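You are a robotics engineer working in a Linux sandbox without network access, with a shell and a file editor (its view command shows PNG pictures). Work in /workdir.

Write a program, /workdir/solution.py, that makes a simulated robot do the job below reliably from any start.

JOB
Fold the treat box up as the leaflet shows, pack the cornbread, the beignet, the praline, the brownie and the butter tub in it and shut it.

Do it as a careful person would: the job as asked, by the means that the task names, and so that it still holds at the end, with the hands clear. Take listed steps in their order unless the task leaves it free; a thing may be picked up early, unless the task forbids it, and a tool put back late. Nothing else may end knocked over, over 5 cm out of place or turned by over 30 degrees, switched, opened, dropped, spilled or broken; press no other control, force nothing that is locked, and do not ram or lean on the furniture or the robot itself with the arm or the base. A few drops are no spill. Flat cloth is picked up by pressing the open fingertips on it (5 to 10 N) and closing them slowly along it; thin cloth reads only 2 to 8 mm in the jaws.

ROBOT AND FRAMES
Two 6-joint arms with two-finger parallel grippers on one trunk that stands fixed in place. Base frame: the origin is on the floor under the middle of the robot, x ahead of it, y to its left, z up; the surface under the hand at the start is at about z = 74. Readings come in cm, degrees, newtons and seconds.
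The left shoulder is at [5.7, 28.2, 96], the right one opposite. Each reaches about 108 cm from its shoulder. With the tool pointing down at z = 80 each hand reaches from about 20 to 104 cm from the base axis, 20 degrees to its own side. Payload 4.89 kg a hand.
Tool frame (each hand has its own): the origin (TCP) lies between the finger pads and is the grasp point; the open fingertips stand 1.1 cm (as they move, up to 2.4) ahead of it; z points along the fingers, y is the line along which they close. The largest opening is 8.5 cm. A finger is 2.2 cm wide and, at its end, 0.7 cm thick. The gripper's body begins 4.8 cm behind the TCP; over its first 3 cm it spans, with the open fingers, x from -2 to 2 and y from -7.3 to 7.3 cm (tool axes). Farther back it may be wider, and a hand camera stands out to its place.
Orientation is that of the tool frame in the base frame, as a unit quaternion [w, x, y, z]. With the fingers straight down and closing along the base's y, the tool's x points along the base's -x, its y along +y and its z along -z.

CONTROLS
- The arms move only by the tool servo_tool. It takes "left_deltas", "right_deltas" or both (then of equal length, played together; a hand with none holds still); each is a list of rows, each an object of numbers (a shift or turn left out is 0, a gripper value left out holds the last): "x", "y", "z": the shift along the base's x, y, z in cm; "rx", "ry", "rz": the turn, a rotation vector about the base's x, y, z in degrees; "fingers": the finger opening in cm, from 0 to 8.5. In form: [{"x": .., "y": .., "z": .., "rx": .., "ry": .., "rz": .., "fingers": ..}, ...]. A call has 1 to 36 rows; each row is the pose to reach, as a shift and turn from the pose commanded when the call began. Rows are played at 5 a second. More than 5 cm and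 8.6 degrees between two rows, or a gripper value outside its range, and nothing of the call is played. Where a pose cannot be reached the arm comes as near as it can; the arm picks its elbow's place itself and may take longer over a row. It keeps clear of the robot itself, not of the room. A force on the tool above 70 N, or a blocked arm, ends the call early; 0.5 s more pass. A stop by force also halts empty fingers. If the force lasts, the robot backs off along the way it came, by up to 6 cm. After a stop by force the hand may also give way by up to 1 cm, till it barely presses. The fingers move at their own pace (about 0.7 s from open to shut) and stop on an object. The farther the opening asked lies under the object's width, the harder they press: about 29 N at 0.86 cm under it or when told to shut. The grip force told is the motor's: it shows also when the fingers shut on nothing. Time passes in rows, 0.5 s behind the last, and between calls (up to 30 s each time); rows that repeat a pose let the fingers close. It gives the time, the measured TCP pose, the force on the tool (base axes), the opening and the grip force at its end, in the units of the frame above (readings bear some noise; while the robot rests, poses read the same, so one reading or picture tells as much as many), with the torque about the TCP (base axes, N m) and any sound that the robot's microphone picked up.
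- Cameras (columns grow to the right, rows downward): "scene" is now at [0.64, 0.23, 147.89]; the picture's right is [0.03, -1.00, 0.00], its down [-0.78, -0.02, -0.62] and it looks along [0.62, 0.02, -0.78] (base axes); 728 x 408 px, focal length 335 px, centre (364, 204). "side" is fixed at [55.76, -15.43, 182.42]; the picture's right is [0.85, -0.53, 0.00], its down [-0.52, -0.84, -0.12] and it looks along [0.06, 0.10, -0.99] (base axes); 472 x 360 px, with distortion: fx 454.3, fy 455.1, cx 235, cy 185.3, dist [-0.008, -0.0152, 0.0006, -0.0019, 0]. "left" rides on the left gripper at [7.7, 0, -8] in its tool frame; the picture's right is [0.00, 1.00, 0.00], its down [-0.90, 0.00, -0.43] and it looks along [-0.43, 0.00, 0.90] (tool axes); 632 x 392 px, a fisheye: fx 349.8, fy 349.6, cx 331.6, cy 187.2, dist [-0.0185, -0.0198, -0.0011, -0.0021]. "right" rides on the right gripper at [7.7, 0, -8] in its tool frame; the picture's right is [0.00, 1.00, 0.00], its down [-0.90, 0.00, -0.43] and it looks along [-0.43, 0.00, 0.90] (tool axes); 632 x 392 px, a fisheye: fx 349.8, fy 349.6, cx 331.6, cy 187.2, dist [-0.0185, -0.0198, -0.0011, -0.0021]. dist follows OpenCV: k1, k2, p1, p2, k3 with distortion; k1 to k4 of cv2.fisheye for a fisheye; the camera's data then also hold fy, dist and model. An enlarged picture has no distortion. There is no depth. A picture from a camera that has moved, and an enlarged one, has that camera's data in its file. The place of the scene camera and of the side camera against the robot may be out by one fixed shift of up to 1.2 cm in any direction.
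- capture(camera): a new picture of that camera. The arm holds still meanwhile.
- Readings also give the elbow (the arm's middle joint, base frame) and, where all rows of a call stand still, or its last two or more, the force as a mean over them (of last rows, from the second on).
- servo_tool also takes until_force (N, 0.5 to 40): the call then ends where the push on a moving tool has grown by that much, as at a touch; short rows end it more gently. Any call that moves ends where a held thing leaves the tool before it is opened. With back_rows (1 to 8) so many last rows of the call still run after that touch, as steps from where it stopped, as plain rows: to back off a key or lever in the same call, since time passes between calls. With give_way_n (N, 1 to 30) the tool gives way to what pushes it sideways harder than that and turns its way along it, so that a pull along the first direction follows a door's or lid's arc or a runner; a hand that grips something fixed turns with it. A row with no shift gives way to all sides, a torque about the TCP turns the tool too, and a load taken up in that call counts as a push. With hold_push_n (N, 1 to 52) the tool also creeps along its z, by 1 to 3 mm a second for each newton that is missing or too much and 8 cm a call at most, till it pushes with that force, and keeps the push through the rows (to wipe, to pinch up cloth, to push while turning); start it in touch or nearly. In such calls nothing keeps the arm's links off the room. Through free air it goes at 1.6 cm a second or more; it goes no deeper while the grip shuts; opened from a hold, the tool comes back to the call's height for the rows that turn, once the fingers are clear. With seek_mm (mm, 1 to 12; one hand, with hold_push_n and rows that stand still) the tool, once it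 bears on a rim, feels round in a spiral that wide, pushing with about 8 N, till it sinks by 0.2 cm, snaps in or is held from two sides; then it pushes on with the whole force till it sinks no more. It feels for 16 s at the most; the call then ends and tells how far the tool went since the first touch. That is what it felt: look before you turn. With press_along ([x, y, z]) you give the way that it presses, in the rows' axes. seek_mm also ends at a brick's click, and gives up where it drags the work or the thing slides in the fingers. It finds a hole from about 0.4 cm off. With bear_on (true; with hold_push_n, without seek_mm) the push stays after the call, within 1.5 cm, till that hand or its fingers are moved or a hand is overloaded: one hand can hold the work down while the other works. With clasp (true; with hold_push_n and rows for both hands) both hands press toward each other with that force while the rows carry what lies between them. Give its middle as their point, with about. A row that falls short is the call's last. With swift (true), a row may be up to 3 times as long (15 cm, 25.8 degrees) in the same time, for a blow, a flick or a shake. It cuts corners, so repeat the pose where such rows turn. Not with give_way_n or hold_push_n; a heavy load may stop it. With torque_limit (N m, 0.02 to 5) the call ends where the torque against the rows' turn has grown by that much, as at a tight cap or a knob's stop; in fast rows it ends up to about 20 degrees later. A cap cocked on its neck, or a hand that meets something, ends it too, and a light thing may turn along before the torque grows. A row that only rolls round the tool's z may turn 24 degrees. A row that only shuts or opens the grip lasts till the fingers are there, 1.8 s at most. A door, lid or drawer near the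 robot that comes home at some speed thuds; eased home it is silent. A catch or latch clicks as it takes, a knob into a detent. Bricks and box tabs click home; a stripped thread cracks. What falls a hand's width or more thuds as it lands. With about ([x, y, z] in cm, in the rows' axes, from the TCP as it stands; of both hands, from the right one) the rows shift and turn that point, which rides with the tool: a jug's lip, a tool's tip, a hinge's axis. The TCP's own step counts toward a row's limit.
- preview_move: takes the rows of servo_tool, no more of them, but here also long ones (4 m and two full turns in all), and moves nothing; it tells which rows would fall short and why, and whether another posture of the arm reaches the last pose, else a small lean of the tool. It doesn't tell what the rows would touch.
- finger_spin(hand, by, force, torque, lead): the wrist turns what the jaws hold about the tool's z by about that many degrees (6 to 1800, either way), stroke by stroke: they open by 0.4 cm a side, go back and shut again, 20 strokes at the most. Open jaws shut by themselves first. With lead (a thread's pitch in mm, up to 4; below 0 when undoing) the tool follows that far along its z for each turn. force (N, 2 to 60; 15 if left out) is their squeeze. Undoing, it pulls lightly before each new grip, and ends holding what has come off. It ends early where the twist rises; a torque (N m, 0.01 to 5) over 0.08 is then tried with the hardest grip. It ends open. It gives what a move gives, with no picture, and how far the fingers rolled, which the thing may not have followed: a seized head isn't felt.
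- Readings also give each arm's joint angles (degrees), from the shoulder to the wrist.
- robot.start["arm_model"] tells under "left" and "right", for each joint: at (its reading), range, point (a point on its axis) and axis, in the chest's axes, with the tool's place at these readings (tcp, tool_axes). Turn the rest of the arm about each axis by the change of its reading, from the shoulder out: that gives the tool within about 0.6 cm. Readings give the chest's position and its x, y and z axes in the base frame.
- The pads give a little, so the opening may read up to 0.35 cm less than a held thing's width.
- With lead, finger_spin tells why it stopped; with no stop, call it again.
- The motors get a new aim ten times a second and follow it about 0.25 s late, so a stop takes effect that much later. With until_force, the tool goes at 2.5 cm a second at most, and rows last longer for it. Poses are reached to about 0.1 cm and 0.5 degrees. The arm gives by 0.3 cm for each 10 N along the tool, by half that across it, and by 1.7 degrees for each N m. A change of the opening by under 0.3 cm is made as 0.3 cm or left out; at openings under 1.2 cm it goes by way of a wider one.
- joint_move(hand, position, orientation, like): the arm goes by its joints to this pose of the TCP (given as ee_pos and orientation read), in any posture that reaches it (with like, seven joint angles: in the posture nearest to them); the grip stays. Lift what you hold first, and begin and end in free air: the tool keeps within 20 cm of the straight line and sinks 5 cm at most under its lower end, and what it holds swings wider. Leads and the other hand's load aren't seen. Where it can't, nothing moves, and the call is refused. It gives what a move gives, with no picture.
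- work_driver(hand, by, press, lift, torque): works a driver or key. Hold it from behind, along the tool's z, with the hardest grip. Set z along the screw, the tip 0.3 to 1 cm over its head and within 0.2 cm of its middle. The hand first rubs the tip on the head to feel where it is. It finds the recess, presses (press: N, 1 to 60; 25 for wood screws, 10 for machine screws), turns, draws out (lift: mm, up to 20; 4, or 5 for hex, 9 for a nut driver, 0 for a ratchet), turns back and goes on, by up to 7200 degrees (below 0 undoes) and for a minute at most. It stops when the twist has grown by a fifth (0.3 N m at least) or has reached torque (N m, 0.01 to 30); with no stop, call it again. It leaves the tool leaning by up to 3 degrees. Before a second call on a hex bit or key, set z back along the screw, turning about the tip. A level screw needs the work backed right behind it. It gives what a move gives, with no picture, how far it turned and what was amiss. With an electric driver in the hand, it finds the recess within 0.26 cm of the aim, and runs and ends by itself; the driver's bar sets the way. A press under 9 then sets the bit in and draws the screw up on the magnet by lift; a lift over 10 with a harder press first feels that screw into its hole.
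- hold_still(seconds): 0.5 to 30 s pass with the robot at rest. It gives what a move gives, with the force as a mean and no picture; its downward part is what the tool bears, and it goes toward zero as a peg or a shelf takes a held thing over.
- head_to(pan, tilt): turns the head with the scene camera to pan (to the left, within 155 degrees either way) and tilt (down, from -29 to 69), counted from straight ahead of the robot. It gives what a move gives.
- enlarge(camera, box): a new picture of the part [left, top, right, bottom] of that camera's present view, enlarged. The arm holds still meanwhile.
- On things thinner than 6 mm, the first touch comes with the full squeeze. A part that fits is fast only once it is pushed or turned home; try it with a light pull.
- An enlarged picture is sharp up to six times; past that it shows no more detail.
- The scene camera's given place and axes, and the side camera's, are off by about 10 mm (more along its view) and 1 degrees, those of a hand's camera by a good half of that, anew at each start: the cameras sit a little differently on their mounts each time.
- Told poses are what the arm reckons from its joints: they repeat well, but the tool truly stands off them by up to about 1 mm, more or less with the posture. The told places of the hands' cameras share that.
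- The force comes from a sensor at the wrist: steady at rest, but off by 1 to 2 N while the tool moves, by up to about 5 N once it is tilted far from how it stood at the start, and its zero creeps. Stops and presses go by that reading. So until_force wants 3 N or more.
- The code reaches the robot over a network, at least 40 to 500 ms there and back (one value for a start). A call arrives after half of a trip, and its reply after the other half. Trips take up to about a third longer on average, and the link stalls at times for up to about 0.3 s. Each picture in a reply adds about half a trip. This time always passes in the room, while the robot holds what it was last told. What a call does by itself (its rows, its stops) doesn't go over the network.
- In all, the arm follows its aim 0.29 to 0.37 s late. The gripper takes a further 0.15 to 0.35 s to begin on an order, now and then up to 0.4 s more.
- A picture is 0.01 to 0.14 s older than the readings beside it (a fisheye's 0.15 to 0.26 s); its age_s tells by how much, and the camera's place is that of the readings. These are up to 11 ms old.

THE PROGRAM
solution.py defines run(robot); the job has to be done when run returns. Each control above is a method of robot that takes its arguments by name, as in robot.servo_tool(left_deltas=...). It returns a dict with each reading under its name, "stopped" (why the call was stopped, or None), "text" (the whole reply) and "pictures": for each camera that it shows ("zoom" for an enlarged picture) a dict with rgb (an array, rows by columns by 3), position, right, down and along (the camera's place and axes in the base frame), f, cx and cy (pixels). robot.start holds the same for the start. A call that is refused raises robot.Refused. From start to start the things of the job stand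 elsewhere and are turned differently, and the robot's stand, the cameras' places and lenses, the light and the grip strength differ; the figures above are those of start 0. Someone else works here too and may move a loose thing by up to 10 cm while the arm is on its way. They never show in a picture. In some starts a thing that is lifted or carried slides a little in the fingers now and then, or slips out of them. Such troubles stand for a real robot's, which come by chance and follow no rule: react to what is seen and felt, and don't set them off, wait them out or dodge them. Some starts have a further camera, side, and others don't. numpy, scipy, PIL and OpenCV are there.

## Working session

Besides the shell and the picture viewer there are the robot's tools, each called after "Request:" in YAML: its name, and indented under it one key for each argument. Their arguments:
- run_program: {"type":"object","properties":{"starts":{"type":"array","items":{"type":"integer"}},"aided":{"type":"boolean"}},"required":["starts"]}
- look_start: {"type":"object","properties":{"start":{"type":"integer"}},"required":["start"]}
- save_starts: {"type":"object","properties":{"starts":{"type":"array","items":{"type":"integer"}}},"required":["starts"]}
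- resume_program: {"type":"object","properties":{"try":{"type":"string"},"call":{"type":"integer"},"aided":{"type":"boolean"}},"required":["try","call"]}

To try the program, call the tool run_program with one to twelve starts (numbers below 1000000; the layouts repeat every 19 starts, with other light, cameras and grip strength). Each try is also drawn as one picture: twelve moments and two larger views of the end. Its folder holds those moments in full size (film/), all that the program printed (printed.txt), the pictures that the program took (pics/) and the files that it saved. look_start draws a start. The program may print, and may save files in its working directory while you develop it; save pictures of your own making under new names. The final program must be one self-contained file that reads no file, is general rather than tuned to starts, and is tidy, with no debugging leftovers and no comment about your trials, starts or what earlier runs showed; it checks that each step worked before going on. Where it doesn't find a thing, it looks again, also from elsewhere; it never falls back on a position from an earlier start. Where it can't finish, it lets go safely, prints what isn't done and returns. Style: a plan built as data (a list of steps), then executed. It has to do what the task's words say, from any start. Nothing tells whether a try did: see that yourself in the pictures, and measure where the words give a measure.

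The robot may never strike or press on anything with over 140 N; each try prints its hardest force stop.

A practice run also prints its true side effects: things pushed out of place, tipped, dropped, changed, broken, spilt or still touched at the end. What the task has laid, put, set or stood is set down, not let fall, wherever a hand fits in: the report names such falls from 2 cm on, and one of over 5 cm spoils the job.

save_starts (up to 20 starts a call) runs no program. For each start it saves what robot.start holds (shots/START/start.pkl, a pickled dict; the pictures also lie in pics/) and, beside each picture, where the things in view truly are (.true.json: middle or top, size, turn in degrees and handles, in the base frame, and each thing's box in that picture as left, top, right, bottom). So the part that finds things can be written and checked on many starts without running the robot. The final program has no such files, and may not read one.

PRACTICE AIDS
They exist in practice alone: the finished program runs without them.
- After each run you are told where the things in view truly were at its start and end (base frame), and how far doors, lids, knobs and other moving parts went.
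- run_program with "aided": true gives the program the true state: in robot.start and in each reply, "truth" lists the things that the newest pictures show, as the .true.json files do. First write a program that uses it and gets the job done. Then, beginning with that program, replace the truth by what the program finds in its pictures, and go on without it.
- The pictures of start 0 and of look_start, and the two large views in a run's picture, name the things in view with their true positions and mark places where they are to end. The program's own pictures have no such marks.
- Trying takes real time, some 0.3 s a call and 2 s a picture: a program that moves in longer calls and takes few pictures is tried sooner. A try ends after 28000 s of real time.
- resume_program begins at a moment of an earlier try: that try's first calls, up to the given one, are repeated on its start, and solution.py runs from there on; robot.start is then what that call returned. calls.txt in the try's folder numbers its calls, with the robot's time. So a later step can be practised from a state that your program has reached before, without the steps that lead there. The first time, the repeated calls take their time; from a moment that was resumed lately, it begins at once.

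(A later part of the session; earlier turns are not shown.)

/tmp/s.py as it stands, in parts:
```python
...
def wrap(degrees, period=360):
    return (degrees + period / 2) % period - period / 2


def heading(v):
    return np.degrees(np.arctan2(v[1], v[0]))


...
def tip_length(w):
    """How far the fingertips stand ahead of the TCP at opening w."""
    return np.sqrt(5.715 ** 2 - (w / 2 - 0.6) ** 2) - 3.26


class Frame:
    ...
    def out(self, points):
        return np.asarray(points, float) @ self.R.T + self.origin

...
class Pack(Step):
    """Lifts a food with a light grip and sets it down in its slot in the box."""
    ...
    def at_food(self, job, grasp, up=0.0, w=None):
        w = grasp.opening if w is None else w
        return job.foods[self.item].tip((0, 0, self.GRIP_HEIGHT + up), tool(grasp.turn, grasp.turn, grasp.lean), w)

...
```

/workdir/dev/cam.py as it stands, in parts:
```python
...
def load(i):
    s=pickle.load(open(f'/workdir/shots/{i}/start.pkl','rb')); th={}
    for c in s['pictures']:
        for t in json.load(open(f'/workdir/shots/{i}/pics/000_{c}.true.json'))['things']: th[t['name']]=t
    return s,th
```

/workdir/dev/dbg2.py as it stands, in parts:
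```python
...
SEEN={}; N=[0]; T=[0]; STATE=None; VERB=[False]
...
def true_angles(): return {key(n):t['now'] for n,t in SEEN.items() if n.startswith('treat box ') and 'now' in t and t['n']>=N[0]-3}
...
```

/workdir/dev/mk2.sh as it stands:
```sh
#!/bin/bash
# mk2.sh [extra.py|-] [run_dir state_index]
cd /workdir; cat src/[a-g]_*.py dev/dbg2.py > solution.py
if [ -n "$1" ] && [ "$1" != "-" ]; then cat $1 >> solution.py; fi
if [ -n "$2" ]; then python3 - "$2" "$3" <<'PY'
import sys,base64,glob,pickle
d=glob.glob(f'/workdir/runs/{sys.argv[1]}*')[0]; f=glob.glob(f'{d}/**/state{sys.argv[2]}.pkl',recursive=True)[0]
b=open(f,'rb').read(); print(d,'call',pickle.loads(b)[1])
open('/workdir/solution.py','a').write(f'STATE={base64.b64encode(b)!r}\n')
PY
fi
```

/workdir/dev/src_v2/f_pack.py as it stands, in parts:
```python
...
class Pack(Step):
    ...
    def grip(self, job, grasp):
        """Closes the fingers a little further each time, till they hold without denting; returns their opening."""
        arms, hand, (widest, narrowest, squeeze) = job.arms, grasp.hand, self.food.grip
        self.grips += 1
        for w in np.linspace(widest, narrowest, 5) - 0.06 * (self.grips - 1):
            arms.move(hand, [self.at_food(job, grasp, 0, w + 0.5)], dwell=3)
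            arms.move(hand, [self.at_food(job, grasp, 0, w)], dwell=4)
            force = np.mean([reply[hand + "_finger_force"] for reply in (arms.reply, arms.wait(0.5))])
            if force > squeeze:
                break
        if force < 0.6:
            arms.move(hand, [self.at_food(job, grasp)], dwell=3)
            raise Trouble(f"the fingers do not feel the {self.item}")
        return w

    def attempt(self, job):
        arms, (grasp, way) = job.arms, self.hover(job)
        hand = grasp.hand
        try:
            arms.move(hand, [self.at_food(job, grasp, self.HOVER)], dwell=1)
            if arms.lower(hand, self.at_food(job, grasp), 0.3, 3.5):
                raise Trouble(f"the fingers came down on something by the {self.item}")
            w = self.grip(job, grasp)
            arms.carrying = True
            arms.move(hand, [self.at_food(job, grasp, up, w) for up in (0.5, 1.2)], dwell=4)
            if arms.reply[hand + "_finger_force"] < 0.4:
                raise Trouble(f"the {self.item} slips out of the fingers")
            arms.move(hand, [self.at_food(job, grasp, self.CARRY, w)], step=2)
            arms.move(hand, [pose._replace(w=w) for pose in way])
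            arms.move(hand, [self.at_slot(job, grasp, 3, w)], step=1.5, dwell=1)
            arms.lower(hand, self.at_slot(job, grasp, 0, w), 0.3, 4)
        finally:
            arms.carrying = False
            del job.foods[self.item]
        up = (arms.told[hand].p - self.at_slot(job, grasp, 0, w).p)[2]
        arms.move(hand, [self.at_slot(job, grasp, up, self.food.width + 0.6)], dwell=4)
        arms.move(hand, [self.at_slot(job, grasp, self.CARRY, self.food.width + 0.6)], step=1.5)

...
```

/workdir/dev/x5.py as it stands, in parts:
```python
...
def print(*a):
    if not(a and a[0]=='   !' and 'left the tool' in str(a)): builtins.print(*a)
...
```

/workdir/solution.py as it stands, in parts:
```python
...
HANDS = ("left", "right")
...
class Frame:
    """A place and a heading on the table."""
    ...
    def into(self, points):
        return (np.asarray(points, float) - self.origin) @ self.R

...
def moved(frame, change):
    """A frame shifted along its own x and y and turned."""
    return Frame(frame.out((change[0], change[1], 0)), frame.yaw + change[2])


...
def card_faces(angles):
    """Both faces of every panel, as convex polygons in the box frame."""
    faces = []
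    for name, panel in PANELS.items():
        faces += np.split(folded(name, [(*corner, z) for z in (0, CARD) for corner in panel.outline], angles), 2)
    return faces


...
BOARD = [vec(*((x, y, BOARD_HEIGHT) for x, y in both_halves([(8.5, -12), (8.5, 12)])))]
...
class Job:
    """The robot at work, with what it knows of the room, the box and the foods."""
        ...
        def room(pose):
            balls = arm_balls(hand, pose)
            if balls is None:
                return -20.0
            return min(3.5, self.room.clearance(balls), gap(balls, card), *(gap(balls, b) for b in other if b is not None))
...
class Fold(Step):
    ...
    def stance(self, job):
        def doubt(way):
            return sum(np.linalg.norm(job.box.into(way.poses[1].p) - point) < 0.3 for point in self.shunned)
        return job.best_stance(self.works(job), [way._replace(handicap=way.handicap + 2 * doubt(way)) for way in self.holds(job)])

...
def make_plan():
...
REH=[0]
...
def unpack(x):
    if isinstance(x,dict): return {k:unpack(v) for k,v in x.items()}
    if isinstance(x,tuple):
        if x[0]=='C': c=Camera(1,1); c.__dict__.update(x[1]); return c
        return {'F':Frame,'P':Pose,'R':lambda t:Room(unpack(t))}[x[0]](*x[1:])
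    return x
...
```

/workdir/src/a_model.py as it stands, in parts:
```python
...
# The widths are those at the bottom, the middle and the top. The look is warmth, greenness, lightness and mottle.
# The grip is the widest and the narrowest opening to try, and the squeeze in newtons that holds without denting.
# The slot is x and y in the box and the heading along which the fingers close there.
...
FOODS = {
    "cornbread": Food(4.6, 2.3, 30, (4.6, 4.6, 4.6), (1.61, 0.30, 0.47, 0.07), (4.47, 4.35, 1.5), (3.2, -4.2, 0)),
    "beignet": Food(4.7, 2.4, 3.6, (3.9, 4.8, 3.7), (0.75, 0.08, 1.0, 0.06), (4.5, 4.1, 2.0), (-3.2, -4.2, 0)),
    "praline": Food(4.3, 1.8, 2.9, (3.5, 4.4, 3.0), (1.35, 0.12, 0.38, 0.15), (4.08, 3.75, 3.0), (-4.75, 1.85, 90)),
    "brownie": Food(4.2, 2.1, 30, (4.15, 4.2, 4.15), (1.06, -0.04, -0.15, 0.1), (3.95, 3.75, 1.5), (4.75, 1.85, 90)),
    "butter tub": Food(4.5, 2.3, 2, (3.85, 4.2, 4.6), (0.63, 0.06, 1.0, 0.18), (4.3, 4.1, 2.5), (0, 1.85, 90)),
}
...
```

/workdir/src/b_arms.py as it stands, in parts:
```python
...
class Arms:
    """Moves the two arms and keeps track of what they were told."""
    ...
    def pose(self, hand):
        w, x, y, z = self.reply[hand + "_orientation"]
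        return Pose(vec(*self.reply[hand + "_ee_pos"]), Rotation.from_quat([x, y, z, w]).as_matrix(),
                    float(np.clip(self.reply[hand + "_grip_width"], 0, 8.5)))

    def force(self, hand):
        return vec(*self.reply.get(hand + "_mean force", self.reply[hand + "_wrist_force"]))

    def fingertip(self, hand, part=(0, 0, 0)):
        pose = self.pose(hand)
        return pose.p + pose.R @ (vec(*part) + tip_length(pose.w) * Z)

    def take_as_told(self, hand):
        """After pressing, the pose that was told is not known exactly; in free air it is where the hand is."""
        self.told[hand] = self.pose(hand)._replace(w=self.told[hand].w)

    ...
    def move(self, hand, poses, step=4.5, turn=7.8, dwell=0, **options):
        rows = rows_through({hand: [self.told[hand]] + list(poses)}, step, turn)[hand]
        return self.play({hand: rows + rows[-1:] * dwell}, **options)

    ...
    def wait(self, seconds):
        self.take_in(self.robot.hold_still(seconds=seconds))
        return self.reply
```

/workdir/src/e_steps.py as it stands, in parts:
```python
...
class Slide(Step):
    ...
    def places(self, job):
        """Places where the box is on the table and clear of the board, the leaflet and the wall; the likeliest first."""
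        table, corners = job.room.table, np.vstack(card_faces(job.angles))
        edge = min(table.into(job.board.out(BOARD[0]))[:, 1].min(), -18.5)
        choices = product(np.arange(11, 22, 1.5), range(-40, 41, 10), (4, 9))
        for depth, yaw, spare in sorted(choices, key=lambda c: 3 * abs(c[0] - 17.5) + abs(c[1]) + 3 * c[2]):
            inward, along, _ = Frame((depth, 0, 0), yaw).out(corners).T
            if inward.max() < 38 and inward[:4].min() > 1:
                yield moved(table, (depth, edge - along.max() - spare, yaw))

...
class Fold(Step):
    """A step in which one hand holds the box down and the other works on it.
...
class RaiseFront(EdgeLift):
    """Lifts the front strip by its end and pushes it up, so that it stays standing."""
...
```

Request:
resume_program:
  try: "075_start57"
  call: 443
  aided: true

```text
start 57: the program ran to its end; ended at 1119 s after 35 calls; force stops 0; side effects: treat praline broken; picture: runs/077_start57/film.png
truly, at the start (base frame, cm): treat box middle [77.2, -12.7, 74.1], turned -167.0 degrees; cornbread middle [38.9, 13.5, 75.9], turned -42.0 degrees; treat box inside top [77.3, -12.8, 74.2], turned -167.0 degrees; beignet middle [50.0, 1.9, 76.0], turned -43.0 degrees; praline middle [47.6, 16.3, 75.7], turned -26.0 degrees; brownie middle [44.4, 7.7, 75.8], turned -52.0 degrees; butter tub middle [53.1, 10.5, 75.9], turned -46.0 degrees; box leaflet middle [58.8, 30.4, 87.3], turned -45.0 degrees; treat box right side middle [66.2, -15.3, 74.1], turned to -0.0 degrees (shut 90.0, open 0.0); treat box right front ear middle [63.9, -5.4, 74.1], turned to -0.0 degrees (shut 90.0, open 0.0); teal cutting board middle [47.3, 10.5, 74.4], turned -46.0 degrees; treat box right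 back ear middle [68.6, -25.1, 74.1], turned to 0.0 degrees (shut 90.0, open 0.0); treat box right lid wing middle [71.9, -34.9, 74.1], turned to 0.0 degrees (shut 90.0, open 0.0); treat box front wall middle [74.9, -2.8, 74.1], turned to -0.0 degrees (shut 90.0, open 0.0); treat box back wall middle [79.6, -22.6, 74.1], turned to -0.0 degrees (shut 90.0, open 0.0); treat box wall top middle [74.2, 0.1, 74.1], turned to -0.0 degrees (shut 90.0, open 0.0)
truly, at the end (base frame, cm): treat box middle [69.1, -4.4, 74.1], turned -145.0 degrees; cornbread middle [74.4, -6.0, 75.3], turned -54.0 degrees; treat box inside top [69.2, -4.5, 74.2], turned -145.0 degrees; beignet middle [69.1, -10.0, 75.4], turned -144.0 degrees; praline middle [64.4, -5.6, 75.1], turned -55.0 degrees; brownie middle [44.4, 7.7, 75.8], turned -52.0 degrees; butter tub middle [53.1, 10.5, 75.9], turned -46.0 degrees; treat box lid flap middle [78.2, -17.5, 92.6], turned to 59.9 degrees (shut 90.0, open 0.0); treat box left lid wing middle [82.8, -10.3, 85.4], turned to 99.6 degrees (shut 90.0, open 0.0); treat box lid middle [77.3, -16.2, 84.2], turned to 23.0 degrees (shut 90.0, open 0.0); treat box right lid wing middle [69.8, -19.3, 85.4], turned to 98.9 degrees (shut 90.0, open 0.0); treat box wall top middle [65.0, 1.6, 79.5], turned to 87.6 degrees (shut 90.0, open 0.0); treat box left back ear middle [77.9, -7.1, 76.7], turned to 90.0 degrees (shut 90.0, open 0.0); treat box left side middle [76.2, 0.5, 76.8], turned to 91.2 degrees (shut 90.0, open 0.0); treat box back wall middle [74.5, -12.2, 75.9], turned to 42.6 degrees (shut 90.0, open 0.0); treat box right back ear middle [68.6, -13.5, 76.7], turned to 91.0 degrees (shut 90.0, open 0.0)
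truly, parts that move: treat box right side turns from 90 (shut) to 0 (open) degrees: -0 at the start, -0 to 91.1 on the way, 91.1 at the end; treat box right front ear turns from 90 (shut) to 0 (open) degrees: -0 at the start, -0 to -0 on the way, -0 at the end; treat box right back ear turns from 90 (shut) to 0 (open) degrees: 0 at the start, 0 to 91 on the way, 91 at the end; treat box right lid wing turns from 90 (shut) to 0 (open) degrees: 0 at the start, 0 to 98.9 on the way, 98.9 at the end; treat box front wall turns from 90 (shut) to 0 (open) degrees: -0 at the start, -0 to 89.5 on the way, 89.5 at the end; treat box back wall turns from 90 (shut) to 0 (open) degrees: -0 at the start, -0 to 42.6 on the way, 42.6 at the end; treat box wall top turns from 90 (shut) to 0 (open) degrees: -0 at the start, -0 to 87.6 on the way, 87.6 at the end; treat box lid flap turns from 90 (shut) to 0 (open) degrees: 59.9 at the start, 59.9 to 59.9 on the way, 59.9 at the end
19 pack the praline #443 t1053
   hover [ 0.2  -0.22]-0.0 right score1.1 turn90 lean0 open6.1
    4.08 [(4.07, 0.8), (4.11, 1.1)] [ 1.3 -0.2  0.4] {'centre': [47.8, 16.1, 75.7], 'size': [4.3, 4.1, 1.8], 'yaw': -26.0, 'tilt': 0, 'foot_top_z': [74.8, 76.6]}
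    4.0 [(4.03, 1.0), (4.03, 1.8)] [ 0.6 -0.6 -0. ] {'centre': [47.8, 16.1, 75.7], 'size': [4.3, 4.1, 1.8], 'yaw': -26.0, 'tilt': 0, 'foot_top_z': [74.8, 76.6]}
    3.915 [(3.96, 1.1), (3.96, 1.1)] [ 0.4 -0.7 -0.2] {'centre': [47.7, 16.1, 75.7], 'size': [4.3, 4.1, 1.8], 'yaw': -26.0, 'tilt': 0, 'foot_top_z': [74.8, 76.6]}
    3.83 [(3.89, 2.0), (3.89, 1.5)] [ 0.4 -0.6 -0.7] {'centre': [47.7, 16.1, 75.7], 'size': [4.3, 4.1, 1.8], 'yaw': -26.0, 'tilt': 0, 'foot_top_z': [74.8, 76.6]}
    3.75 [(3.81, 5.8), (3.81, 6.3)] [ 0.9 -0.4 -0.6] {'centre': [47.7, 16.1, 75.7], 'size': [4.3, 4.1, 1.8], 'yaw': -26.0, 'tilt': 0, 'foot_top_z': [74.8, 76.6]}
   put True [0.1  0.06 1.1 ]
ALL DONE t1118
```

```bash
cd /workdir; cat > dev/x9.py <<'E'
def _g(self, job, grasp):
    arms, hand, (widest, narrowest, squeeze) = job.arms, grasp.hand, self.food.grip
    self.grips += 1; out=[]
    t=SEEN.get(self.item); ax=t and round(wrap(heading(arms.pose(hand).R[:,1])-t['yaw'],180))
    for w in [widest+0.6]+list(np.arange(widest+0.24,narrowest-0.05,-0.04)):
        arms.move(hand, [self.at_food(job, grasp, 0, w + 0.5)], dwell=3)
        arms.move(hand, [self.at_food(job, grasp, 0, w)], dwell=4)
        rs=[arms.reply]+[arms.wait(0.5) for _ in range(3)]
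        f=np.mean([r[hand+"_finger_force"] for r in rs]); o=np.mean([r[hand+"_grip_width"] for r in rs])
        out.append(f"{w:.2f}:{o-w:+.2f},{f:.1f}")
        if f>3.6: break
    print("    axis",ax,*out)
    return w
Pack.grip=_g
ATTEMPTS=2
def edit_plan(p): return p[:2]+p[17:22]
E
dev/mk2.sh dev/x9.py
```

```text
(no output)
```

Request:
run_program:
  starts: [57,21,28]
  aided: true

```text
start 57: the program ran to its end; ended at 823 s after 442 calls; force stops 0; side effects: none; picture: runs/078_start57/film.png
truly, at the start (base frame, cm): treat box middle [77.2, -12.7, 74.1], turned -167.0 degrees; cornbread middle [38.9, 13.5, 75.9], turned -42.0 degrees; treat box inside top [77.3, -12.8, 74.2], turned -167.0 degrees; beignet middle [50.0, 1.9, 76.0], turned -43.0 degrees; praline middle [47.6, 16.3, 75.7], turned -26.0 degrees; brownie middle [44.4, 7.7, 75.8], turned -52.0 degrees; butter tub middle [53.1, 10.5, 75.9], turned -46.0 degrees; box leaflet middle [58.8, 30.4, 87.3], turned -45.0 degrees; treat box right side middle [66.2, -15.3, 74.1], turned to -0.0 degrees (shut 90.0, open 0.0); treat box right front ear middle [63.9, -5.4, 74.1], turned to -0.0 degrees (shut 90.0, open 0.0); teal cutting board middle [47.3, 10.5, 74.4], turned -46.0 degrees; treat box right back ear middle [68.6, -25.1, 74.1], turned to 0.0 degrees (shut 90.0, open 0.0); treat box right lid wing middle [71.9, -34.9, 74.1], turned to 0.0 degrees (shut 90.0, open 0.0); treat box front wall middle [74.9, -2.8, 74.1], turned to -0.0 degrees (shut 90.0, open 0.0); treat box back wall middle [79.6, -22.6, 74.1], turned to -0.0 degrees (shut 90.0, open 0.0); treat box wall top middle [74.2, 0.1, 74.1], turned to -0.0 degrees (shut 90.0, open 0.0)
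truly, at the end (base frame, cm): treat box middle [72.0, -15.1, 74.1], turned -136.0 degrees; cornbread middle [77.2, -16.2, 75.3], turned -48.0 degrees; treat box inside top [72.0, -15.2, 74.2], turned -136.0 degrees; beignet middle [72.6, -20.5, 75.4], turned -44.0 degrees; praline middle [67.3, -17.2, 75.1], turned -46.0 degrees; brownie middle [74.2, -10.6, 75.2], turned -47.0 degrees; butter tub middle [70.9, -13.8, 75.3], turned -59.0 degrees; treat box front wall middle [64.9, -7.7, 74.1], turned to 0.0 degrees (shut 90.0, open 0.0); treat box wall top middle [62.9, -5.6, 74.1], turned to 0.4 degrees (shut 90.0, open 0.0); treat box right side middle [63.8, -22.9, 74.1], turned to 0.1 degrees (shut 90.0, open 0.0); treat box left side middle [80.1, -7.3, 74.1], turned to 0.0 degrees (shut 90.0, open 0.0); treat box back wall middle [79.0, -22.5, 74.1], turned to 0.0 degrees (shut 90.0, open 0.0); treat box right front ear middle [56.8, -15.5, 74.1], turned to 0.1 degrees (shut 90.0, open 0.0); treat box left front ear middle [73.1, 0.0, 74.1], turned to 0.1 degrees (shut 90.0, open 0.0); treat box inner wall middle [60.9, -3.5, 74.1], turned to -0.0 degrees (shut 90.0, open 0.0); treat box right back ear middle [70.8, -30.2, 74.1], turned to 0.0 degrees (shut 90.0, open 0.0)
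truly, parts that move: treat box right side turns from 90 (shut) to 0 (open) degrees: -0 at the start, -0 to 0.1 on the way, 0.1 at the end; treat box right front ear turns from 90 (shut) to 0 (open) degrees: -0 at the start, -0 to 0.1 on the way, 0.1 at the end; treat box right back ear turns from 90 (shut) to 0 (open) degrees: 0 at the start, 0 to 0 on the way, 0 at the end; treat box right lid wing turns from 90 (shut) to 0 (open) degrees: 0 at the start, 0 to 0.2 on the way, 0.2 at the end; treat box front wall turns from 90 (shut) to 0 (open) degrees: -0 at the start, -0 to -0 on the way, 0 at the end; treat box back wall turns from 90 (shut) to 0 (open) degrees: -0 at the start, -0.1 to -0 on the way, 0 at the end; treat box wall top turns from 90 (shut) to 0 (open) degrees: -0 at the start, -0 to 0.4 on the way, 0.4 at the end; treat box lid turns from 90 (shut) to 0 (open) degrees: -0 at the start, -0 to 0.1 on the way, -0 at the end
0 find the table, the cutting board  #0 t0
   survey [ 0.03 -0.12]+0.3 m1.00 box [ 16.46 -43.39] -32 board [-0.08 -0.42]-0.3
1 slide the blank to where both hand #25 t44
   goal [ 11.   -41.27] 0
   saw [-0.02 -0.17]-0.3 m0.99/694
   off goal [ 0.16 -0.26]-4.3
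   saw [-0.09 -0.11]-0.4 m0.99/703
2 pack the cornbread #53 t129
   hover [ 0.31 -0.11]+0.2 right score1.2 turn0 lean0 open6.4
    axis 90 5.07:+0.00,0.1 4.71:-0.05,0.1 4.67:-0.01,0.0 4.63:+0.03,0.1 4.59:+0.00,0.2 4.55:+0.04,0.1 4.51:+0.04,1.5 4.47:+0.08,1.2 4.43:+0.05,1.6 4.39:+0.05,2.2 4.35:+0.09,3.1 4.31:+0.13,3.1
   put True [-0.04  0.28  1.3 ]
3 pack the beignet #132 t271
   hover [0.37 0.07]+6.9 right score1.2 turn0 lean0 open6.5
    axis -83 5.10:-0.03,0.1 4.74:+0.07,0.1 4.70:-0.04,0.1 4.66:+0.00,0.0 4.62:+0.04,0.0 4.58:+0.01,0.2 4.54:+0.05,0.1 4.50:+0.01,1.0 4.46:+0.05,0.6 4.42:+0.02,0.8 4.38:+0.02,1.6 4.34:+0.10,1.0 4.30:+0.10,1.9 4.26:+0.03,0.9 4.22:+0.07,0.5 4.18:+0.07,1.3 4.14:+0.08,2.5 4.10:+0.12,3.0 4.06:+0.05,1.4
   put True [-0.08  0.48  1.4 ]
4 pack the praline #244 t469
   hover [-0.01 -0.11]-5.7 left score1.2 turn90 lean0 open6.1
    axis -6 4.68:-0.02,0.1 4.32:+0.01,0.3 4.28:+0.01,0.1 4.24:+0.09,0.1 4.20:+0.05,0.9 4.16:+0.06,2.2 4.12:-0.01,5.5
   put True [-0.01 -0.02  1.1 ]
5 pack the brownie #294 t560
   hover [ 0.11 -0.08]-0.3 left score1.2 turn0 lean0 open6.0
    axis -1 4.55:-0.04,0.0 4.19:+0.06,0.0 4.15:-0.01,1.2 4.11:+0.11,0.8 4.07:+0.04,0.9 4.03:+0.00,1.3 3.99:+0.01,1.2 3.95:-0.06,1.3 3.91:-0.10,1.7 3.87:-0.06,1.8 3.83:+0.13,0.1 3.79:+0.02,1.0 3.75:-0.16,1.3 3.71:+0.05,0.8
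   put True [0.04 0.   1.2 ]
6 pack the butter tub #380 t713
   hover [ 0.15 -0.11]-16.5 left score1.2 turn30 lean0 open6.3
    axis 14 4.90:-0.02,0.0 4.54:+0.05,0.1 4.50:-0.02,0.1 4.46:+0.02,0.1 4.42:+0.02,1.3 4.38:+0.06,0.2 4.34:+0.10,2.3 4.30:+0.14,3.2 4.26:+0.18,7.3
   put True [ 0.19 -0.04  1.3 ]
ALL DONE t821

start 21: the program ran to its end; ended at 668 s after 405 calls; force stops 0; side effects: none; picture: runs/078_start21/film.png
truly, at the start (base frame, cm): treat box middle [31.5, -30.3, 74.1], turned -177.0 degrees; cornbread middle [26.6, 13.5, 75.9], turned -84.0 degrees; treat box inside top [31.5, -30.4, 74.2], turned -177.0 degrees; beignet middle [27.1, -2.5, 76.0], turned -85.0 degrees; praline middle [34.9, 9.7, 75.7], turned -68.0 degrees; brownie middle [26.9, 5.5, 75.8], turned -94.0 degrees; butter tub middle [35.2, 1.7, 75.9], turned -88.0 degrees; box leaflet middle [51.9, 10.5, 87.3], turned -90.0 degrees; treat box left back ear middle [43.3, -39.7, 74.1], turned to 0.0 degrees (shut 90.0, open 0.0); treat box left lid wing middle [43.0, -50.0, 74.1], turned to 0.0 degrees (shut 90.0, open 0.0); treat box left side middle [42.8, -29.6, 74.1], turned to -0.0 degrees (shut 90.0, open 0.0); door lever middle [67.2, 56.1, 102.1], turned to -0.0 degrees (shut 0.0, open 40.0); treat box left front ear middle [42.1, -19.5, 74.1], turned to -0.0 degrees (shut 90.0, open 0.0); teal cutting board middle [30.9, 5.6, 74.4], turned -88.0 degrees; treat box back wall middle [32.1, -40.5, 74.1], turned to -0.0 degrees (shut 90.0, open 0.0); treat box lid middle [32.7, -50.2, 74.1], turned to 0.0 degrees (shut 90.0, open 0.0)
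truly, at the end (base frame, cm): treat box middle [36.9, -31.3, 74.1], turned -174.0 degrees; cornbread middle [40.7, -35.1, 75.3], turned -84.0 degrees; treat box inside top [36.9, -31.4, 74.2], turned -174.0 degrees; beignet middle [34.4, -36.0, 75.4], turned -84.0 degrees; praline middle [32.0, -29.9, 75.1], turned -92.0 degrees; brownie middle [41.5, -28.8, 75.2], turned -84.0 degrees; butter tub middle [36.8, -29.3, 75.3], turned -104.0 degrees; treat box back wall middle [38.0, -41.4, 74.1], turned to 0.0 degrees (shut 90.0, open 0.0); treat box left side middle [48.2, -30.0, 74.1], turned to 0.0 degrees (shut 90.0, open 0.0); treat box left back ear middle [49.2, -40.1, 74.1], turned to 0.0 degrees (shut 90.0, open 0.0); treat box front wall middle [35.8, -21.2, 74.1], turned to 0.0 degrees (shut 90.0, open 0.0); treat box right side middle [25.7, -32.5, 74.1], turned to 0.0 degrees (shut 90.0, open 0.0); treat box right back ear middle [26.8, -42.6, 74.1], turned to 0.0 degrees (shut 90.0, open 0.0); treat box wall top middle [35.5, -18.3, 74.1], turned to 1.2 degrees (shut 90.0, open 0.0); treat box left front ear middle [47.0, -20.0, 74.1], turned to 0.1 degrees (shut 90.0, open 0.0); treat box lid middle [39.1, -51.1, 74.1], turned to -0.0 degrees (shut 90.0, open 0.0)
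truly, parts that move: treat box left back ear turns from 90 (shut) to 0 (open) degrees: 0 at the start, 0 to 0 on the way, 0 at the end; treat box left lid wing turns from 90 (shut) to 0 (open) degrees: 0 at the start, 0 to 0.2 on the way, 0.2 at the end; treat box left side turns from 90 (shut) to 0 (open) degrees: -0 at the start, -0 to -0 on the way, 0 at the end; door lever turns from 0 (shut) to 40 (open) degrees: -0 at the start, -0 to -0 on the way, -0 at the end; treat box left front ear turns from 90 (shut) to 0 (open) degrees: -0 at the start, -0 to 0.1 on the way, 0.1 at the end; treat box back wall turns from 90 (shut) to 0 (open) degrees: -0 at the start, -0.1 to -0 on the way, 0 at the end; treat box lid turns from 90 (shut) to 0 (open) degrees: 0 at the start, 0 to 0.1 on the way, -0 at the end; treat box lid flap turns from 90 (shut) to 0 (open) degrees: 0 at the start, 0 to 0.2 on the way, 0.2 at the end
0 find the table, the cutting board  #0 t0
   survey [0.01 0.12]+0.5 m0.97 box [ 12.36 -41.08] 4 board [ 0.11 -0.28]-0.4
1 slide the blank to where both hand #25 t40
   goal [ 18.5  -42.19] 10
   saw [0.11 0.16]+0.4 m0.95/865
2 pack the cornbread #39 t100
   hover [-0.18  0.06]-0.0 left score0.3 turn90 lean0 open5.3
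    axis 90 5.07:-0.03,0.1 4.71:+0.05,0.1 4.67:-0.03,0.1 4.63:+0.01,0.1 4.59:+0.05,0.1 4.55:+0.05,1.3 4.51:+0.09,0.6 4.47:+0.09,1.3 4.43:+0.09,2.0 4.39:+0.13,3.0 4.35:+0.09,5.0
   put True [ 0.04 -0.16  1.3 ]
3 pack the beignet #119 t228
   hover [-0.32  0.06]-0.8 left score1.2 turn90 lean0 open6.5
    axis 89 5.10:+0.02,0.1 4.74:-0.02,0.1 4.70:+0.02,0.1 4.66:-0.02,0.1 4.62:+0.02,0.0 4.58:+0.06,0.1 4.54:-0.02,0.0 4.50:+0.02,0.0 4.46:-0.02,0.8 4.42:+0.02,0.2 4.38:+0.02,1.2 4.34:+0.10,0.8 4.30:+0.02,0.0 4.26:+0.06,0.0 4.22:+0.02,0.9 4.18:+0.10,1.1 4.14:+0.02,0.9 4.10:+0.08,0.6 4.06:+0.06,1.5
   put True [ 0.08 -0.35  1.4 ]
4 pack the praline #231 t395
   hover [-0.07  0.05]+8.5 left score1.2 turn0 lean0 open6.1
    axis 9 4.68:+0.04,0.1 4.32:+0.16,3.0 4.28:+0.16,4.5
   put True [-0.07 -0.07  1.1 ]
5 pack the brownie #261 t446
   hover [-0.09 -0.05]-0.8 left score1.2 turn0 lean0 open6.0
    axis -1 4.55:+0.05,0.1 4.19:+0.01,0.3 4.15:+0.05,0.3 4.11:+0.02,0.9 4.07:+0.09,0.9 4.03:-0.11,1.4 3.99:+0.05,1.1 3.95:+0.01,1.1 3.91:-0.03,1.3 3.87:+0.05,1.0 3.83:+0.01,1.7 3.79:+0.03,1.0 3.75:-0.03,1.4 3.71:+0.01,1.5
   put True [-0.01 -0.03  1.2 ]
6 pack the butter tub #347 t580
   hover [-0.22 -0.06]+35.4 left score1.2 turn165 lean0 open6.3
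    axis 20 4.90:+0.02,0.1 4.54:+0.06,0.0 4.50:+0.02,0.1 4.46:+0.06,0.1 4.42:+0.06,1.2 4.38:+0.10,0.5 4.34:+0.14,2.2 4.30:+0.18,5.0
   put True [ 0.02 -0.01  1.3 ]
ALL DONE t667

start 28: the program ran to its end; ended at 699 s after 444 calls; force stops 0; side effects: none; picture: runs/078_start28/film.png
truly, at the start (base frame, cm): treat box middle [50.1, -17.3, 74.1], turned 165.0 degrees; cornbread middle [32.6, 32.5, 75.9], turned -87.0 degrees; treat box inside top [50.0, -17.4, 74.2], turned 165.0 degrees; beignet middle [32.5, 16.5, 76.0], turned -88.0 degrees; praline middle [40.8, 28.4, 75.7], turned -71.0 degrees; brownie middle [32.6, 24.5, 75.8], turned -97.0 degrees; butter tub middle [40.7, 20.4, 75.9], turned -91.0 degrees; door lever middle [72.2, 71.1, 102.1], turned to -0.0 degrees (shut 0.0, open 40.0); treat box front wall middle [52.8, -7.5, 74.1], turned to -0.0 degrees (shut 90.0, open 0.0); treat box wall top middle [53.6, -4.7, 74.1], turned to -0.0 degrees (shut 90.0, open 0.0); treat box inner wall middle [54.3, -1.9, 74.1], turned to -0.0 degrees (shut 90.0, open 0.0); treat box left front ear middle [63.6, -10.6, 74.1], turned to -0.0 degrees (shut 90.0, open 0.0); treat box left side middle [61.0, -20.4, 74.1], turned to -0.0 degrees (shut 90.0, open 0.0); treat box right front ear middle [41.9, -4.5, 74.1], turned to -0.0 degrees (shut 90.0, open 0.0); treat box right side middle [39.2, -14.3, 74.1], turned to -0.0 degrees (shut 90.0, open 0.0); treat box back wall middle [47.4, -27.1, 74.1], turned to -0.0 degrees (shut 90.0, open 0.0)
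truly, at the end (base frame, cm): treat box middle [42.1, -14.9, 74.1], turned 179.0 degrees; cornbread middle [45.1, -19.3, 75.3], turned -91.0 degrees; treat box inside top [42.1, -15.0, 74.2], turned 179.0 degrees; beignet middle [38.6, -19.2, 75.4], turned -91.0 degrees; praline middle [37.3, -12.9, 75.1], turned -91.0 degrees; brownie middle [46.9, -13.2, 75.2], turned -91.0 degrees; butter tub middle [42.0, -13.0, 75.3], turned -116.0 degrees; treat box back wall middle [41.9, -25.1, 74.1], turned to 0.0 degrees (shut 90.0, open 0.0); treat box left side middle [53.4, -15.2, 74.1], turned to 0.0 degrees (shut 90.0, open 0.0); treat box left back ear middle [53.1, -25.3, 74.1], turned to 0.0 degrees (shut 90.0, open 0.0); treat box front wall middle [42.3, -4.7, 74.1], turned to 0.0 degrees (shut 90.0, open 0.0); treat box right side middle [30.8, -14.7, 74.1], turned to 0.0 degrees (shut 90.0, open 0.0); treat box left front ear middle [53.6, -5.0, 74.1], turned to 0.0 degrees (shut 90.0, open 0.0); treat box wall top middle [42.4, -1.8, 74.1], turned to 0.5 degrees (shut 90.0, open 0.0); treat box right back ear middle [30.6, -24.8, 74.1], turned to 0.0 degrees (shut 90.0, open 0.0); treat box lid middle [41.7, -34.9, 74.1], turned to -0.0 degrees (shut 90.0, open 0.0)
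truly, parts that move: door lever turns from 0 (shut) to 40 (open) degrees: -0 at the start, -0 to -0 on the way, -0 at the end; treat box front wall turns from 90 (shut) to 0 (open) degrees: -0 at the start, -0 to -0 on the way, 0 at the end; treat box wall top turns from 90 (shut) to 0 (open) degrees: -0 at the start, -0 to 0.5 on the way, 0.5 at the end; treat box inner wall turns from 90 (shut) to 0 (open) degrees: -0 at the start, -0 to -0 on the way, -0 at the end; treat box left front ear turns from 90 (shut) to 0 (open) degrees: -0 at the start, -0 to -0 on the way, 0 at the end; treat box left side turns from 90 (shut) to 0 (open) degrees: -0 at the start, -0 to -0 on the way, 0 at the end; treat box right front ear turns from 90 (shut) to 0 (open) degrees: -0 at the start, -0 to -0 on the way, 0 at the end; treat box right side turns from 90 (shut) to 0 (open) degrees: -0 at the start, -0 to -0 on the way, 0 at the end
0 find the table, the cutting board  #0 t0
   survey [-0.1  -0.04]-0.6 m1.00 box [ 25.49 -43.82] -16 board ?
1 slide the blank to where both hand #25 t39
   goal [ 17.   -41.27] 0
   saw [-0.15 -0.01]-0.6 m1.00/829
   off goal [ 1.35 -0.13]-3.6
   saw [-0.15  0.02]-0.3 m1.00/768
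2 pack the cornbread #53 t102
   hover [-0.11  0.07]+0.3 right score1.2 turn90 lean0 open6.4
    axis -90 5.07:+0.01,0.0 4.71:-0.04,0.1 4.67:+0.00,0.0 4.63:+0.04,0.1 4.59:+0.01,0.6 4.55:+0.05,0.1 4.51:+0.04,1.5 4.47:+0.08,0.9 4.43:+0.10,1.8 4.39:+0.10,3.0 4.35:+0.14,3.5 4.31:+0.19,1.3
   put True [ 0.05 -0.15  1.3 ]
3 pack the beignet #132 t222
   hover [-0.13 -0.06]-2.0 left score1.2 turn90 lean0 open6.5
    axis 88 5.10:+0.03,0.0 4.74:-0.03,0.1 4.70:+0.01,0.0 4.66:-0.01,0.1 4.62:+0.03,0.1 4.58:+0.07,0.1 4.54:-0.01,0.3 4.50:+0.03,0.1 4.46:+0.03,0.9 4.42:+0.02,0.0 4.38:+0.01,1.2 4.34:+0.10,0.8 4.30:+0.09,1.9 4.26:+0.11,2.7 4.22:+0.15,3.2 4.18:+0.19,3.5 4.14:+0.15,5.9
   put True [-0.05 -0.19  1.4 ]
4 pack the praline #232 t369
   hover [-0.15 -0.  ]-2.3 right score1.2 turn0 lean0 open6.1
    axis -2 4.68:+0.03,0.1 4.32:+0.00,0.0 4.28:+0.04,0.0 4.24:+0.04,1.2 4.20:+0.08,0.2 4.16:+0.05,1.4 4.12:+0.09,2.3 4.08:+0.08,3.4 4.04:+0.12,3.5 4.00:+0.16,3.6
   put True [0.06 0.03 1.1 ]
5 pack the brownie #297 t474
   hover [-0.   -0.19]+0.0 left score1.2 turn180 lean0 open6.0
    axis 0 4.55:+0.05,0.0 4.19:+0.02,0.4 4.15:+0.06,0.2 4.11:+0.01,1.1 4.07:+0.09,0.8 4.03:+0.05,1.0 3.99:+0.01,1.1 3.95:-0.14,1.8 3.91:+0.05,1.1 3.87:+0.02,1.6 3.83:-0.10,2.4 3.79:+0.05,1.8 3.75:+0.05,2.1 3.71:+0.04,2.2
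   put True [ 0.16 -0.06  1.2 ]
6 pack the butter tub #382 t601
   hover [ 0.01 -0.05]+8.7 right score1.2 turn15 lean0 open6.3
    axis 24 4.90:+0.02,0.1 4.54:-0.01,0.1 4.50:+0.03,0.1 4.46:+0.07,0.1 4.42:+0.02,0.3 4.38:+0.06,0.2 4.34:+0.10,2.5 4.30:+0.14,3.5 4.26:+0.18,3.8
   put True [0.01 0.03 1.3 ]
ALL DONE t698
```

```bash
cd /workdir; python3 - <<'E'
import re
p='src/a_model.py'; s=open(p).read()
s=s.replace("# The grip is the widest and the narrowest opening to try, and the squeeze in newtons that holds without denting.","# The grip is the widest and the narrowest opening to try.")
s=s.replace("(4.47, 4.35, 1.5)","(4.47, 4.39)").replace("(4.5, 4.1, 2.0)","(4.54, 4.18)").replace("(4.08, 3.75, 3.0)","(4.32, 3.88)").replace("(3.95, 3.75, 1.5)","(3.95, 3.87)").replace("(4.3, 4.1, 2.5)","(4.36, 4.16)")
open(p,'w').write(s)
p='src/f_pack.py'; s=open(p).read()
old=s[s.index("        arms, hand, (widest, narrowest, squeeze)"):s.index("            arms.move(hand, [self.at_food(job, grasp)], dwell=3)")]
new='''        arms, hand, (widest, narrowest) = job.arms, grasp.hand, self.food.grip
        self.grips += 1
        for w in np.arange(widest, narrowest - 0.02 * self.grips, -0.04):
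            arms.move(hand, [self.at_food(job, grasp, 0, w + 0.5)], dwell=3)
            arms.move(hand, [self.at_food(job, grasp, 0, w)], dwell=4)
            squeeze = arms.squeeze(hand)
            if squeeze > 1.3 + 0.4 * self.grips:
                break
        if squeeze < 0.35:
'''
s=s.replace(old,new).replace('if arms.reply[hand + "_finger_force"] < 0.4:','if arms.squeeze(hand) < 0.3:')
open(p,'w').write(s)
p='src/b_arms.py'; s=open(p).read()
old=s[s.index("    def fingertip("):s.index("    def take_as_told")]
s=s.replace(old,'''    def squeeze(self, hand):
        return np.mean([reply[hand + "_finger_force"] for reply in (self.reply, self.wait(0.5), self.wait(0.5))])

''')
open(p,'w').write(s)
E
grep -n fingertip\( src/*.py dev/dbg2.py; cat runs/075_start59/printed.txt | head -40; cat dev/x8.py | head -30
```

```text
0 find the table, the cutting board  #0 t0
   survey [-0.1  -0.13]+0.4 m0.98 box [ 12.26 -40.83] 4 board [ 0.28 -0.14]-0.4
1 slide the blank to where both hand #25 t40
   goal [ 18.5  -42.19] 10
   saw [-0.03 -0.17]+0.0 m0.93/621
2 fold up the far side #39 t99
   stance 0.8 right cam-180 lean13@-180 hold [-2.  4.] cam90 lean25@90
   saw [ 0.04 -0.14]-0.5 m0.99/686 fs94/93 ffe-35/-35 fbe-36/-35
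3 fold up the near side #63 t142
   stance 0.2 left cam-0 lean13@0 hold [ 2. -4.] cam-0 lean25@-0
   goal [ 18.5  -41.27] 0
   saw [-0.05 -0.12]+0.4 m0.99/754
   stance 1.0 left cam-0 lean13@0 hold [ 2. -4.] cam180 lean25@-0
   saw [-0.1  -0.12]-0.4 m0.99/794 ns90/91 nfe-25/-26 nbe-26/-26
4 fold in the near back ear #105 t226
   stance -2.5 left cam80 lean6@0 hold [  4. -16.] cam150 lean25@-30
   goal [ 21.5  -41.27] 0
   saw [-0.11 -0.12]-0.3 m0.98/790
   stance -1.0 left cam80 lean6@0 hold [  4. -16.] cam150 lean25@-30
  no room for both hands
   saw [-0.07 -0.12]-0.4 m0.98/876 ns89/91 nbe-25/-26
   stance -1.0 left cam80 lean6@-0 hold [  4. -16.] cam150 lean25@-30
   goal [ 21.5  -41.27] 0
   saw [-0.09 -0.12]-0.3 m0.96/812
   stance -1.0 left cam80 lean6@0 hold [  4. -16.] cam150 lean25@-30
  no room for both hands
   saw [-0.12 -0.11]-0.2 m0.99/845 ns92/91 nbe-28/-26
   stance -1.0 left cam80 lean6@-0 hold [  4. -16.] cam150 lean25@-30
   goal [ 21.5  -41.27] 0
   saw [-0.13 -0.11]-0.2 m0.99/788
   stance -1.0 left cam80 lean6@-0 hold [  4. -16.] cam150 lean25@-30
  no room for both hands
   saw [-0.08 -0.11]-0.4 m0.99/858 ns89/91 nbe-25/-26
   stance -1.0 left cam80 lean6@-0 hold [  4. -16.] cam150 lean25@-30
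   goal [ 21.5  -41.27] 0
   saw [-0.13 -0.1 ]-0.2 m0.99/835
   stance -1.0 left cam80 lean6@-0 hold [  4. -16.] cam150 lean25@-30
  no room for both hands
   saw [-0.09 -0.11]-0.4 m0.98/840 ns90/91 nbe-26/-26
GAVE UP
VERB[0]=True
JOB=[None]; NAMES=[()]; LOG=[False]
_att=Fold.attempt
def _a(self,job):
    JOB[0]=job; NAMES[0]=tuple(self.outcome); return _att(self,job)
Fold.attempt=_a
def work(self, job, hand, at):
    arms = job.arms
    def L(*w): tlog(job,*w,names=NAMES[0])
    arms.move(hand, [at(-10, 2, 5), at(-10, -1.3, 5), at(-10,-1.3)], dwell=4); L('grip')
    A=np.linspace(-2.5, 160, 22)
    for k in range(0,22,4):
        arms.move(hand, [at(a,np.interp(a,(5,80),(-1.3,0.2))) for a in A[k:k+4]], dwell=2); L(round(A[k:k+4][-1]))
    arms.wait(6); L('wait')
    arms.move(hand, [at(a) for a in np.linspace(152.5, 90, 9)] + [at(90, 2), at(90, 4.5)], dwell=1); L('out')
    arms.move(hand, [self.beside(job, at, 11.3, z) for z in (7.5, 4.2)], dwell=1)
    arms.move(hand, [self.beside(job, at, 9.62, 4.2)], step=0.5, dwell=2); L('pushed')
    arms.move(hand, [self.beside(job, at, 10.6, z) for z in (4.4, 9)])
FoldEar.work=work
ATTEMPTS=1
def edit_plan(plan): return plan[:5]
```

```bash
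cd /workdir; dev/mk2.sh -; cat > /tmp/m.py <<'E'
import sys,os
os.environ['OMP_NUM_THREADS']='1'
exec(open('/workdir/solution.py').read())
from multiprocessing import Pool
d=pickle.load(open(sys.argv[1],'rb'))[2]
class R: start={h+k:v for h in HANDS for k,v in (('_ee_pos',[50,0,100]),('_orientation',[0,0,1,0]),('_grip_width',8))}
job=Job(R); job.__dict__.update(unpack(d)); REH[0]=1
plan=make_plan(); folds=plan[2:10]
table=job.room.table; print(table.origin,table.yaw)
edge = min(table.into(job.board.out(BOARD[0]))[:, 1].min(), -18.5)
def one(c):
    depth,yaw,spare=c
    corners=np.vstack(card_faces({}))
    inward, along, _ = Frame((depth, 0, 0), yaw).out(corners).T
    t=copy(job); t.box=moved(table, (depth, edge - along.max() - spare, yaw)); t.angles={}
    out=[]
    for f in folds:
        s=f.stance(t); out.append(f"{s.room:5.1f}{(s.hand or '-')[0]}"); t.angles={**t.angles,**f.outcome}
    return f"{c} in{inward.max():.0f} "+' '.join(out)
with Pool(2) as p:
    for r in p.imap(one,list(product(*eval(sys.argv[2])))): print(r,flush=True)
E
time python3 /tmp/m.py runs/075_start59/state1.pkl "(20,23,26),(-30,-15,0,15,30),(2,9)"
```

```text
[19.5 10.5 74. ] -0.5
(20, -30, 2) in38   2.0r   2.0l  -2.4l   2.0r   2.0l  -1.8r  -1.3l  -2.7l
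(20, -30, 9) in38   2.0r   2.0l  -2.7l   2.0r   2.0l  -1.8r   0.5l   1.9l
(20, -15, 2) in36   1.7r   2.0l  -3.4l   2.0r   2.0l  -0.9r  -1.4l   0.2l
(20, -15, 9) in36   1.7r   1.5l  -3.2l   2.0r  -0.1l   0.2r   1.8l   1.7l
(20, 0, 2) in34   0.0r   2.0l  -1.6l   2.0r   0.8l  -1.0l   0.5l   2.0l
(20, 0, 9) in34   0.0l   1.4l -20.0-   2.0r   0.7r   1.5l   2.0l   2.0l
(20, 15, 2) in39  -0.6r   1.9l   0.6r   1.3r   1.0r   2.0l   1.3l   2.0l
(20, 15, 9) in39   0.6l  -0.2l -20.0-   1.3r -20.0-   1.9l   2.0l   2.0l
(20, 30, 2) in44   1.1l   1.9l   1.5r  -0.0l  -0.0l   1.9l   2.0l   2.0l
(20, 30, 9) in44   0.3l  -1.4l   1.5r  -1.9r  -1.7l   2.0l   2.0l   2.0l
(23, -30, 2) in41   1.4r   2.0l  -0.5l   1.9r   2.0l  -3.0r  -1.3l  -3.6l
(23, -30, 9) in41   1.4r   2.0l  -3.7l   2.0r   2.0l  -3.0r  -1.5l   1.9l
(23, -15, 2) in39  -1.3r   2.0l  -1.9l   1.5r   2.0l  -1.7r  -1.4l  -2.4l
(23, -15, 9) in39  -1.3r   2.0l -20.0-   1.5r   1.3l  -1.7r  -0.3l   1.0l
(23, 0, 2) in37  -2.5l   2.0l   1.4r   0.7r   2.0l  -3.5l  -1.5l   2.0l
(23, 0, 9) in37  -2.5l   1.9l   1.1r   0.7r   0.1r  -0.2r   2.0l   2.0l
(23, 15, 2) in42  -2.5r   1.9l   2.0r  -1.7r   0.4r   1.1l   1.3l   2.0l
(23, 15, 9) in42  -2.4l   1.3l   1.7r  -1.7r   1.1r   1.2l   2.0l   2.0l
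(23, 30, 2) in47  -1.0l   1.9l   1.6r  -3.0r   1.5l   0.8l   2.0l   2.0l
(23, 30, 9) in47  -1.2l   1.3r   1.8r  -3.0r   0.0l   1.8l   2.0l   2.0l
(26, -30, 2) in44  -1.6r   2.0l   1.2l   0.9r   1.9l  -6.0l  -2.7l  -3.6l
(26, -30, 9) in44  -1.6r   2.0l  -1.9l   1.3r   2.0l  -5.4r  -3.6l  -0.1l
(26, -15, 2) in42  -3.5r   2.0l   1.5r   0.7r   2.0l  -4.7l  -3.1l  -4.0l
(26, -15, 9) in42  -3.5r   2.0l   1.6r   0.7r   2.0l  -4.7r  -1.0l   0.0l
(26, 0, 2) in40  -3.7l   2.0l   1.8r  -2.3r   2.0l  -4.5l  -3.2l   0.1l
(26, 0, 9) in40  -3.7r   2.0l   2.0r  -2.3r   2.0l  -2.3r   2.0l   1.0l
(26, 15, 2) in45  -3.5r   2.0l   1.9r  -4.7r   1.2l  -1.4l   0.1l   2.0l
(26, 15, 9) in45  -3.5l   2.0l   1.9r  -4.7r   1.6r   0.1r   2.0l   2.0l
(26, 30, 2) in50  -3.2l   2.0r   1.9r  -5.4r   1.8l   0.4l   2.0l   2.0l
(26, 30, 9) in50  -3.2l   2.0r   1.9r  -5.4r   1.6r   0.9l   2.0l   2.0l
real	0m33.397s
user	1m5.628s
sys	0m0.112s
```

```bash
cd /workdir; cat dev/x7.py; for s in 57 64 67; do sed -n '/^8 fold/,/^9 roll/p' runs/075_start$s/printed.txt; done
```

```text
VERB[0]=True
JOB=[None]; NAMES=[()]
_att=Fold.attempt
def _a(self,job): JOB[0]=job; return _att(self,job)
Fold.attempt=_a
_mv=Arms.move
LOG=[False]
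def _move(self,hand,poses,*a,**k):
    r=_mv(self,hand,poses,*a,**k)
    if LOG[0]:
        j=JOB[0]; tlog(j,N[0],'tip',j.box.into(self.fingertip(hand)),names=NAMES[0])
    return r
Arms.move=_move
_w=EdgeLift.lift
def _lift(self,*a):
    LOG[0]=True; NAMES[0]=(self.panel,'wall top') if self.panel=='inner wall' else (self.panel,)
    try: return _w(self,*a)
    finally: LOG[0]=False
EdgeLift.lift=_lift
ATTEMPTS=1
LAST=13
def edit_plan(plan): return plan[:LAST+1]
8 fold up the front wall #182 t453
   saw [-0.04 -0.17]+0.1 m0.92/747 fw1/-0 wt-0/5 iw8/4
   saw [-0.05 -0.23]+0.3 m0.99/676 fw44/42 wt14/13 iw2/8
9 roll the inner wall over the ears #232 t552
8 fold up the front wall #179 t420
   saw [-0.14  0.09]+0.2 m0.99/794 fw3/0 wt-0/5 iw4
   saw [-0.21  0.06]+0.3 m0.98/898 fw44/42 wt7/12 iw12/8
9 roll the inner wall over the ears #228 t519
8 fold up the front wall #235 t593
   saw [-0.17 -0.18]-0.5 m1.00/771 fw1/0 wt-0/5 iw11
   saw [-0.18 -0.16]-0.3 m1.00/727 fw44/42 wt7/13 iw12/9
9 roll the inner wall over the ears #282 t691
```

```bash
cd /workdir; python3 - <<'E'
p='src/e_steps.py'; s=open(p).read()
s=s.replace("choices = product(np.arange(11, 22, 1.5)","choices = product(np.arange(11, 27, 1.5)")
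open(p,'w').write(s)
E
cat > dev/x7.py <<'E'
VERB[0]=True
JOB=[None]; NAMES=[()]
_att=Fold.attempt
def _a(self,job): JOB[0]=job; return _att(self,job)
Fold.attempt=_a
_mv=Arms.move
LOG=[False]
def _move(self,hand,poses,*a,**k):
    r=_mv(self,hand,poses,*a,**k)
    if LOG[0]:
        j=JOB[0]; P=self.pose(hand); ta=true_angles()
        print("    ",N[0],'tip',j.box.into(P.p+P.R[:,2]*tip_length(P.w))[1:],*[f"{ta[n]:.1f}" for n in NAMES[0] if n in ta],np.round(self.force(hand)@j.box.R,1)[1:])
    return r
Arms.move=_move
_w=RaiseFront.work
def _lift(self,*a):
    LOG[0]=True; NAMES[0]=('front wall','wall top','inner wall')
    try: return _w(self,*a)
    finally: LOG[0]=False
RaiseFront.work=_lift
ATTEMPTS=1
LAST=8
def edit_plan(plan): return plan[:LAST+1]
E
dev/mk2.sh dev/x7.py 075_start64 8
```

```text
/workdir/runs/075_start64 call 179
```

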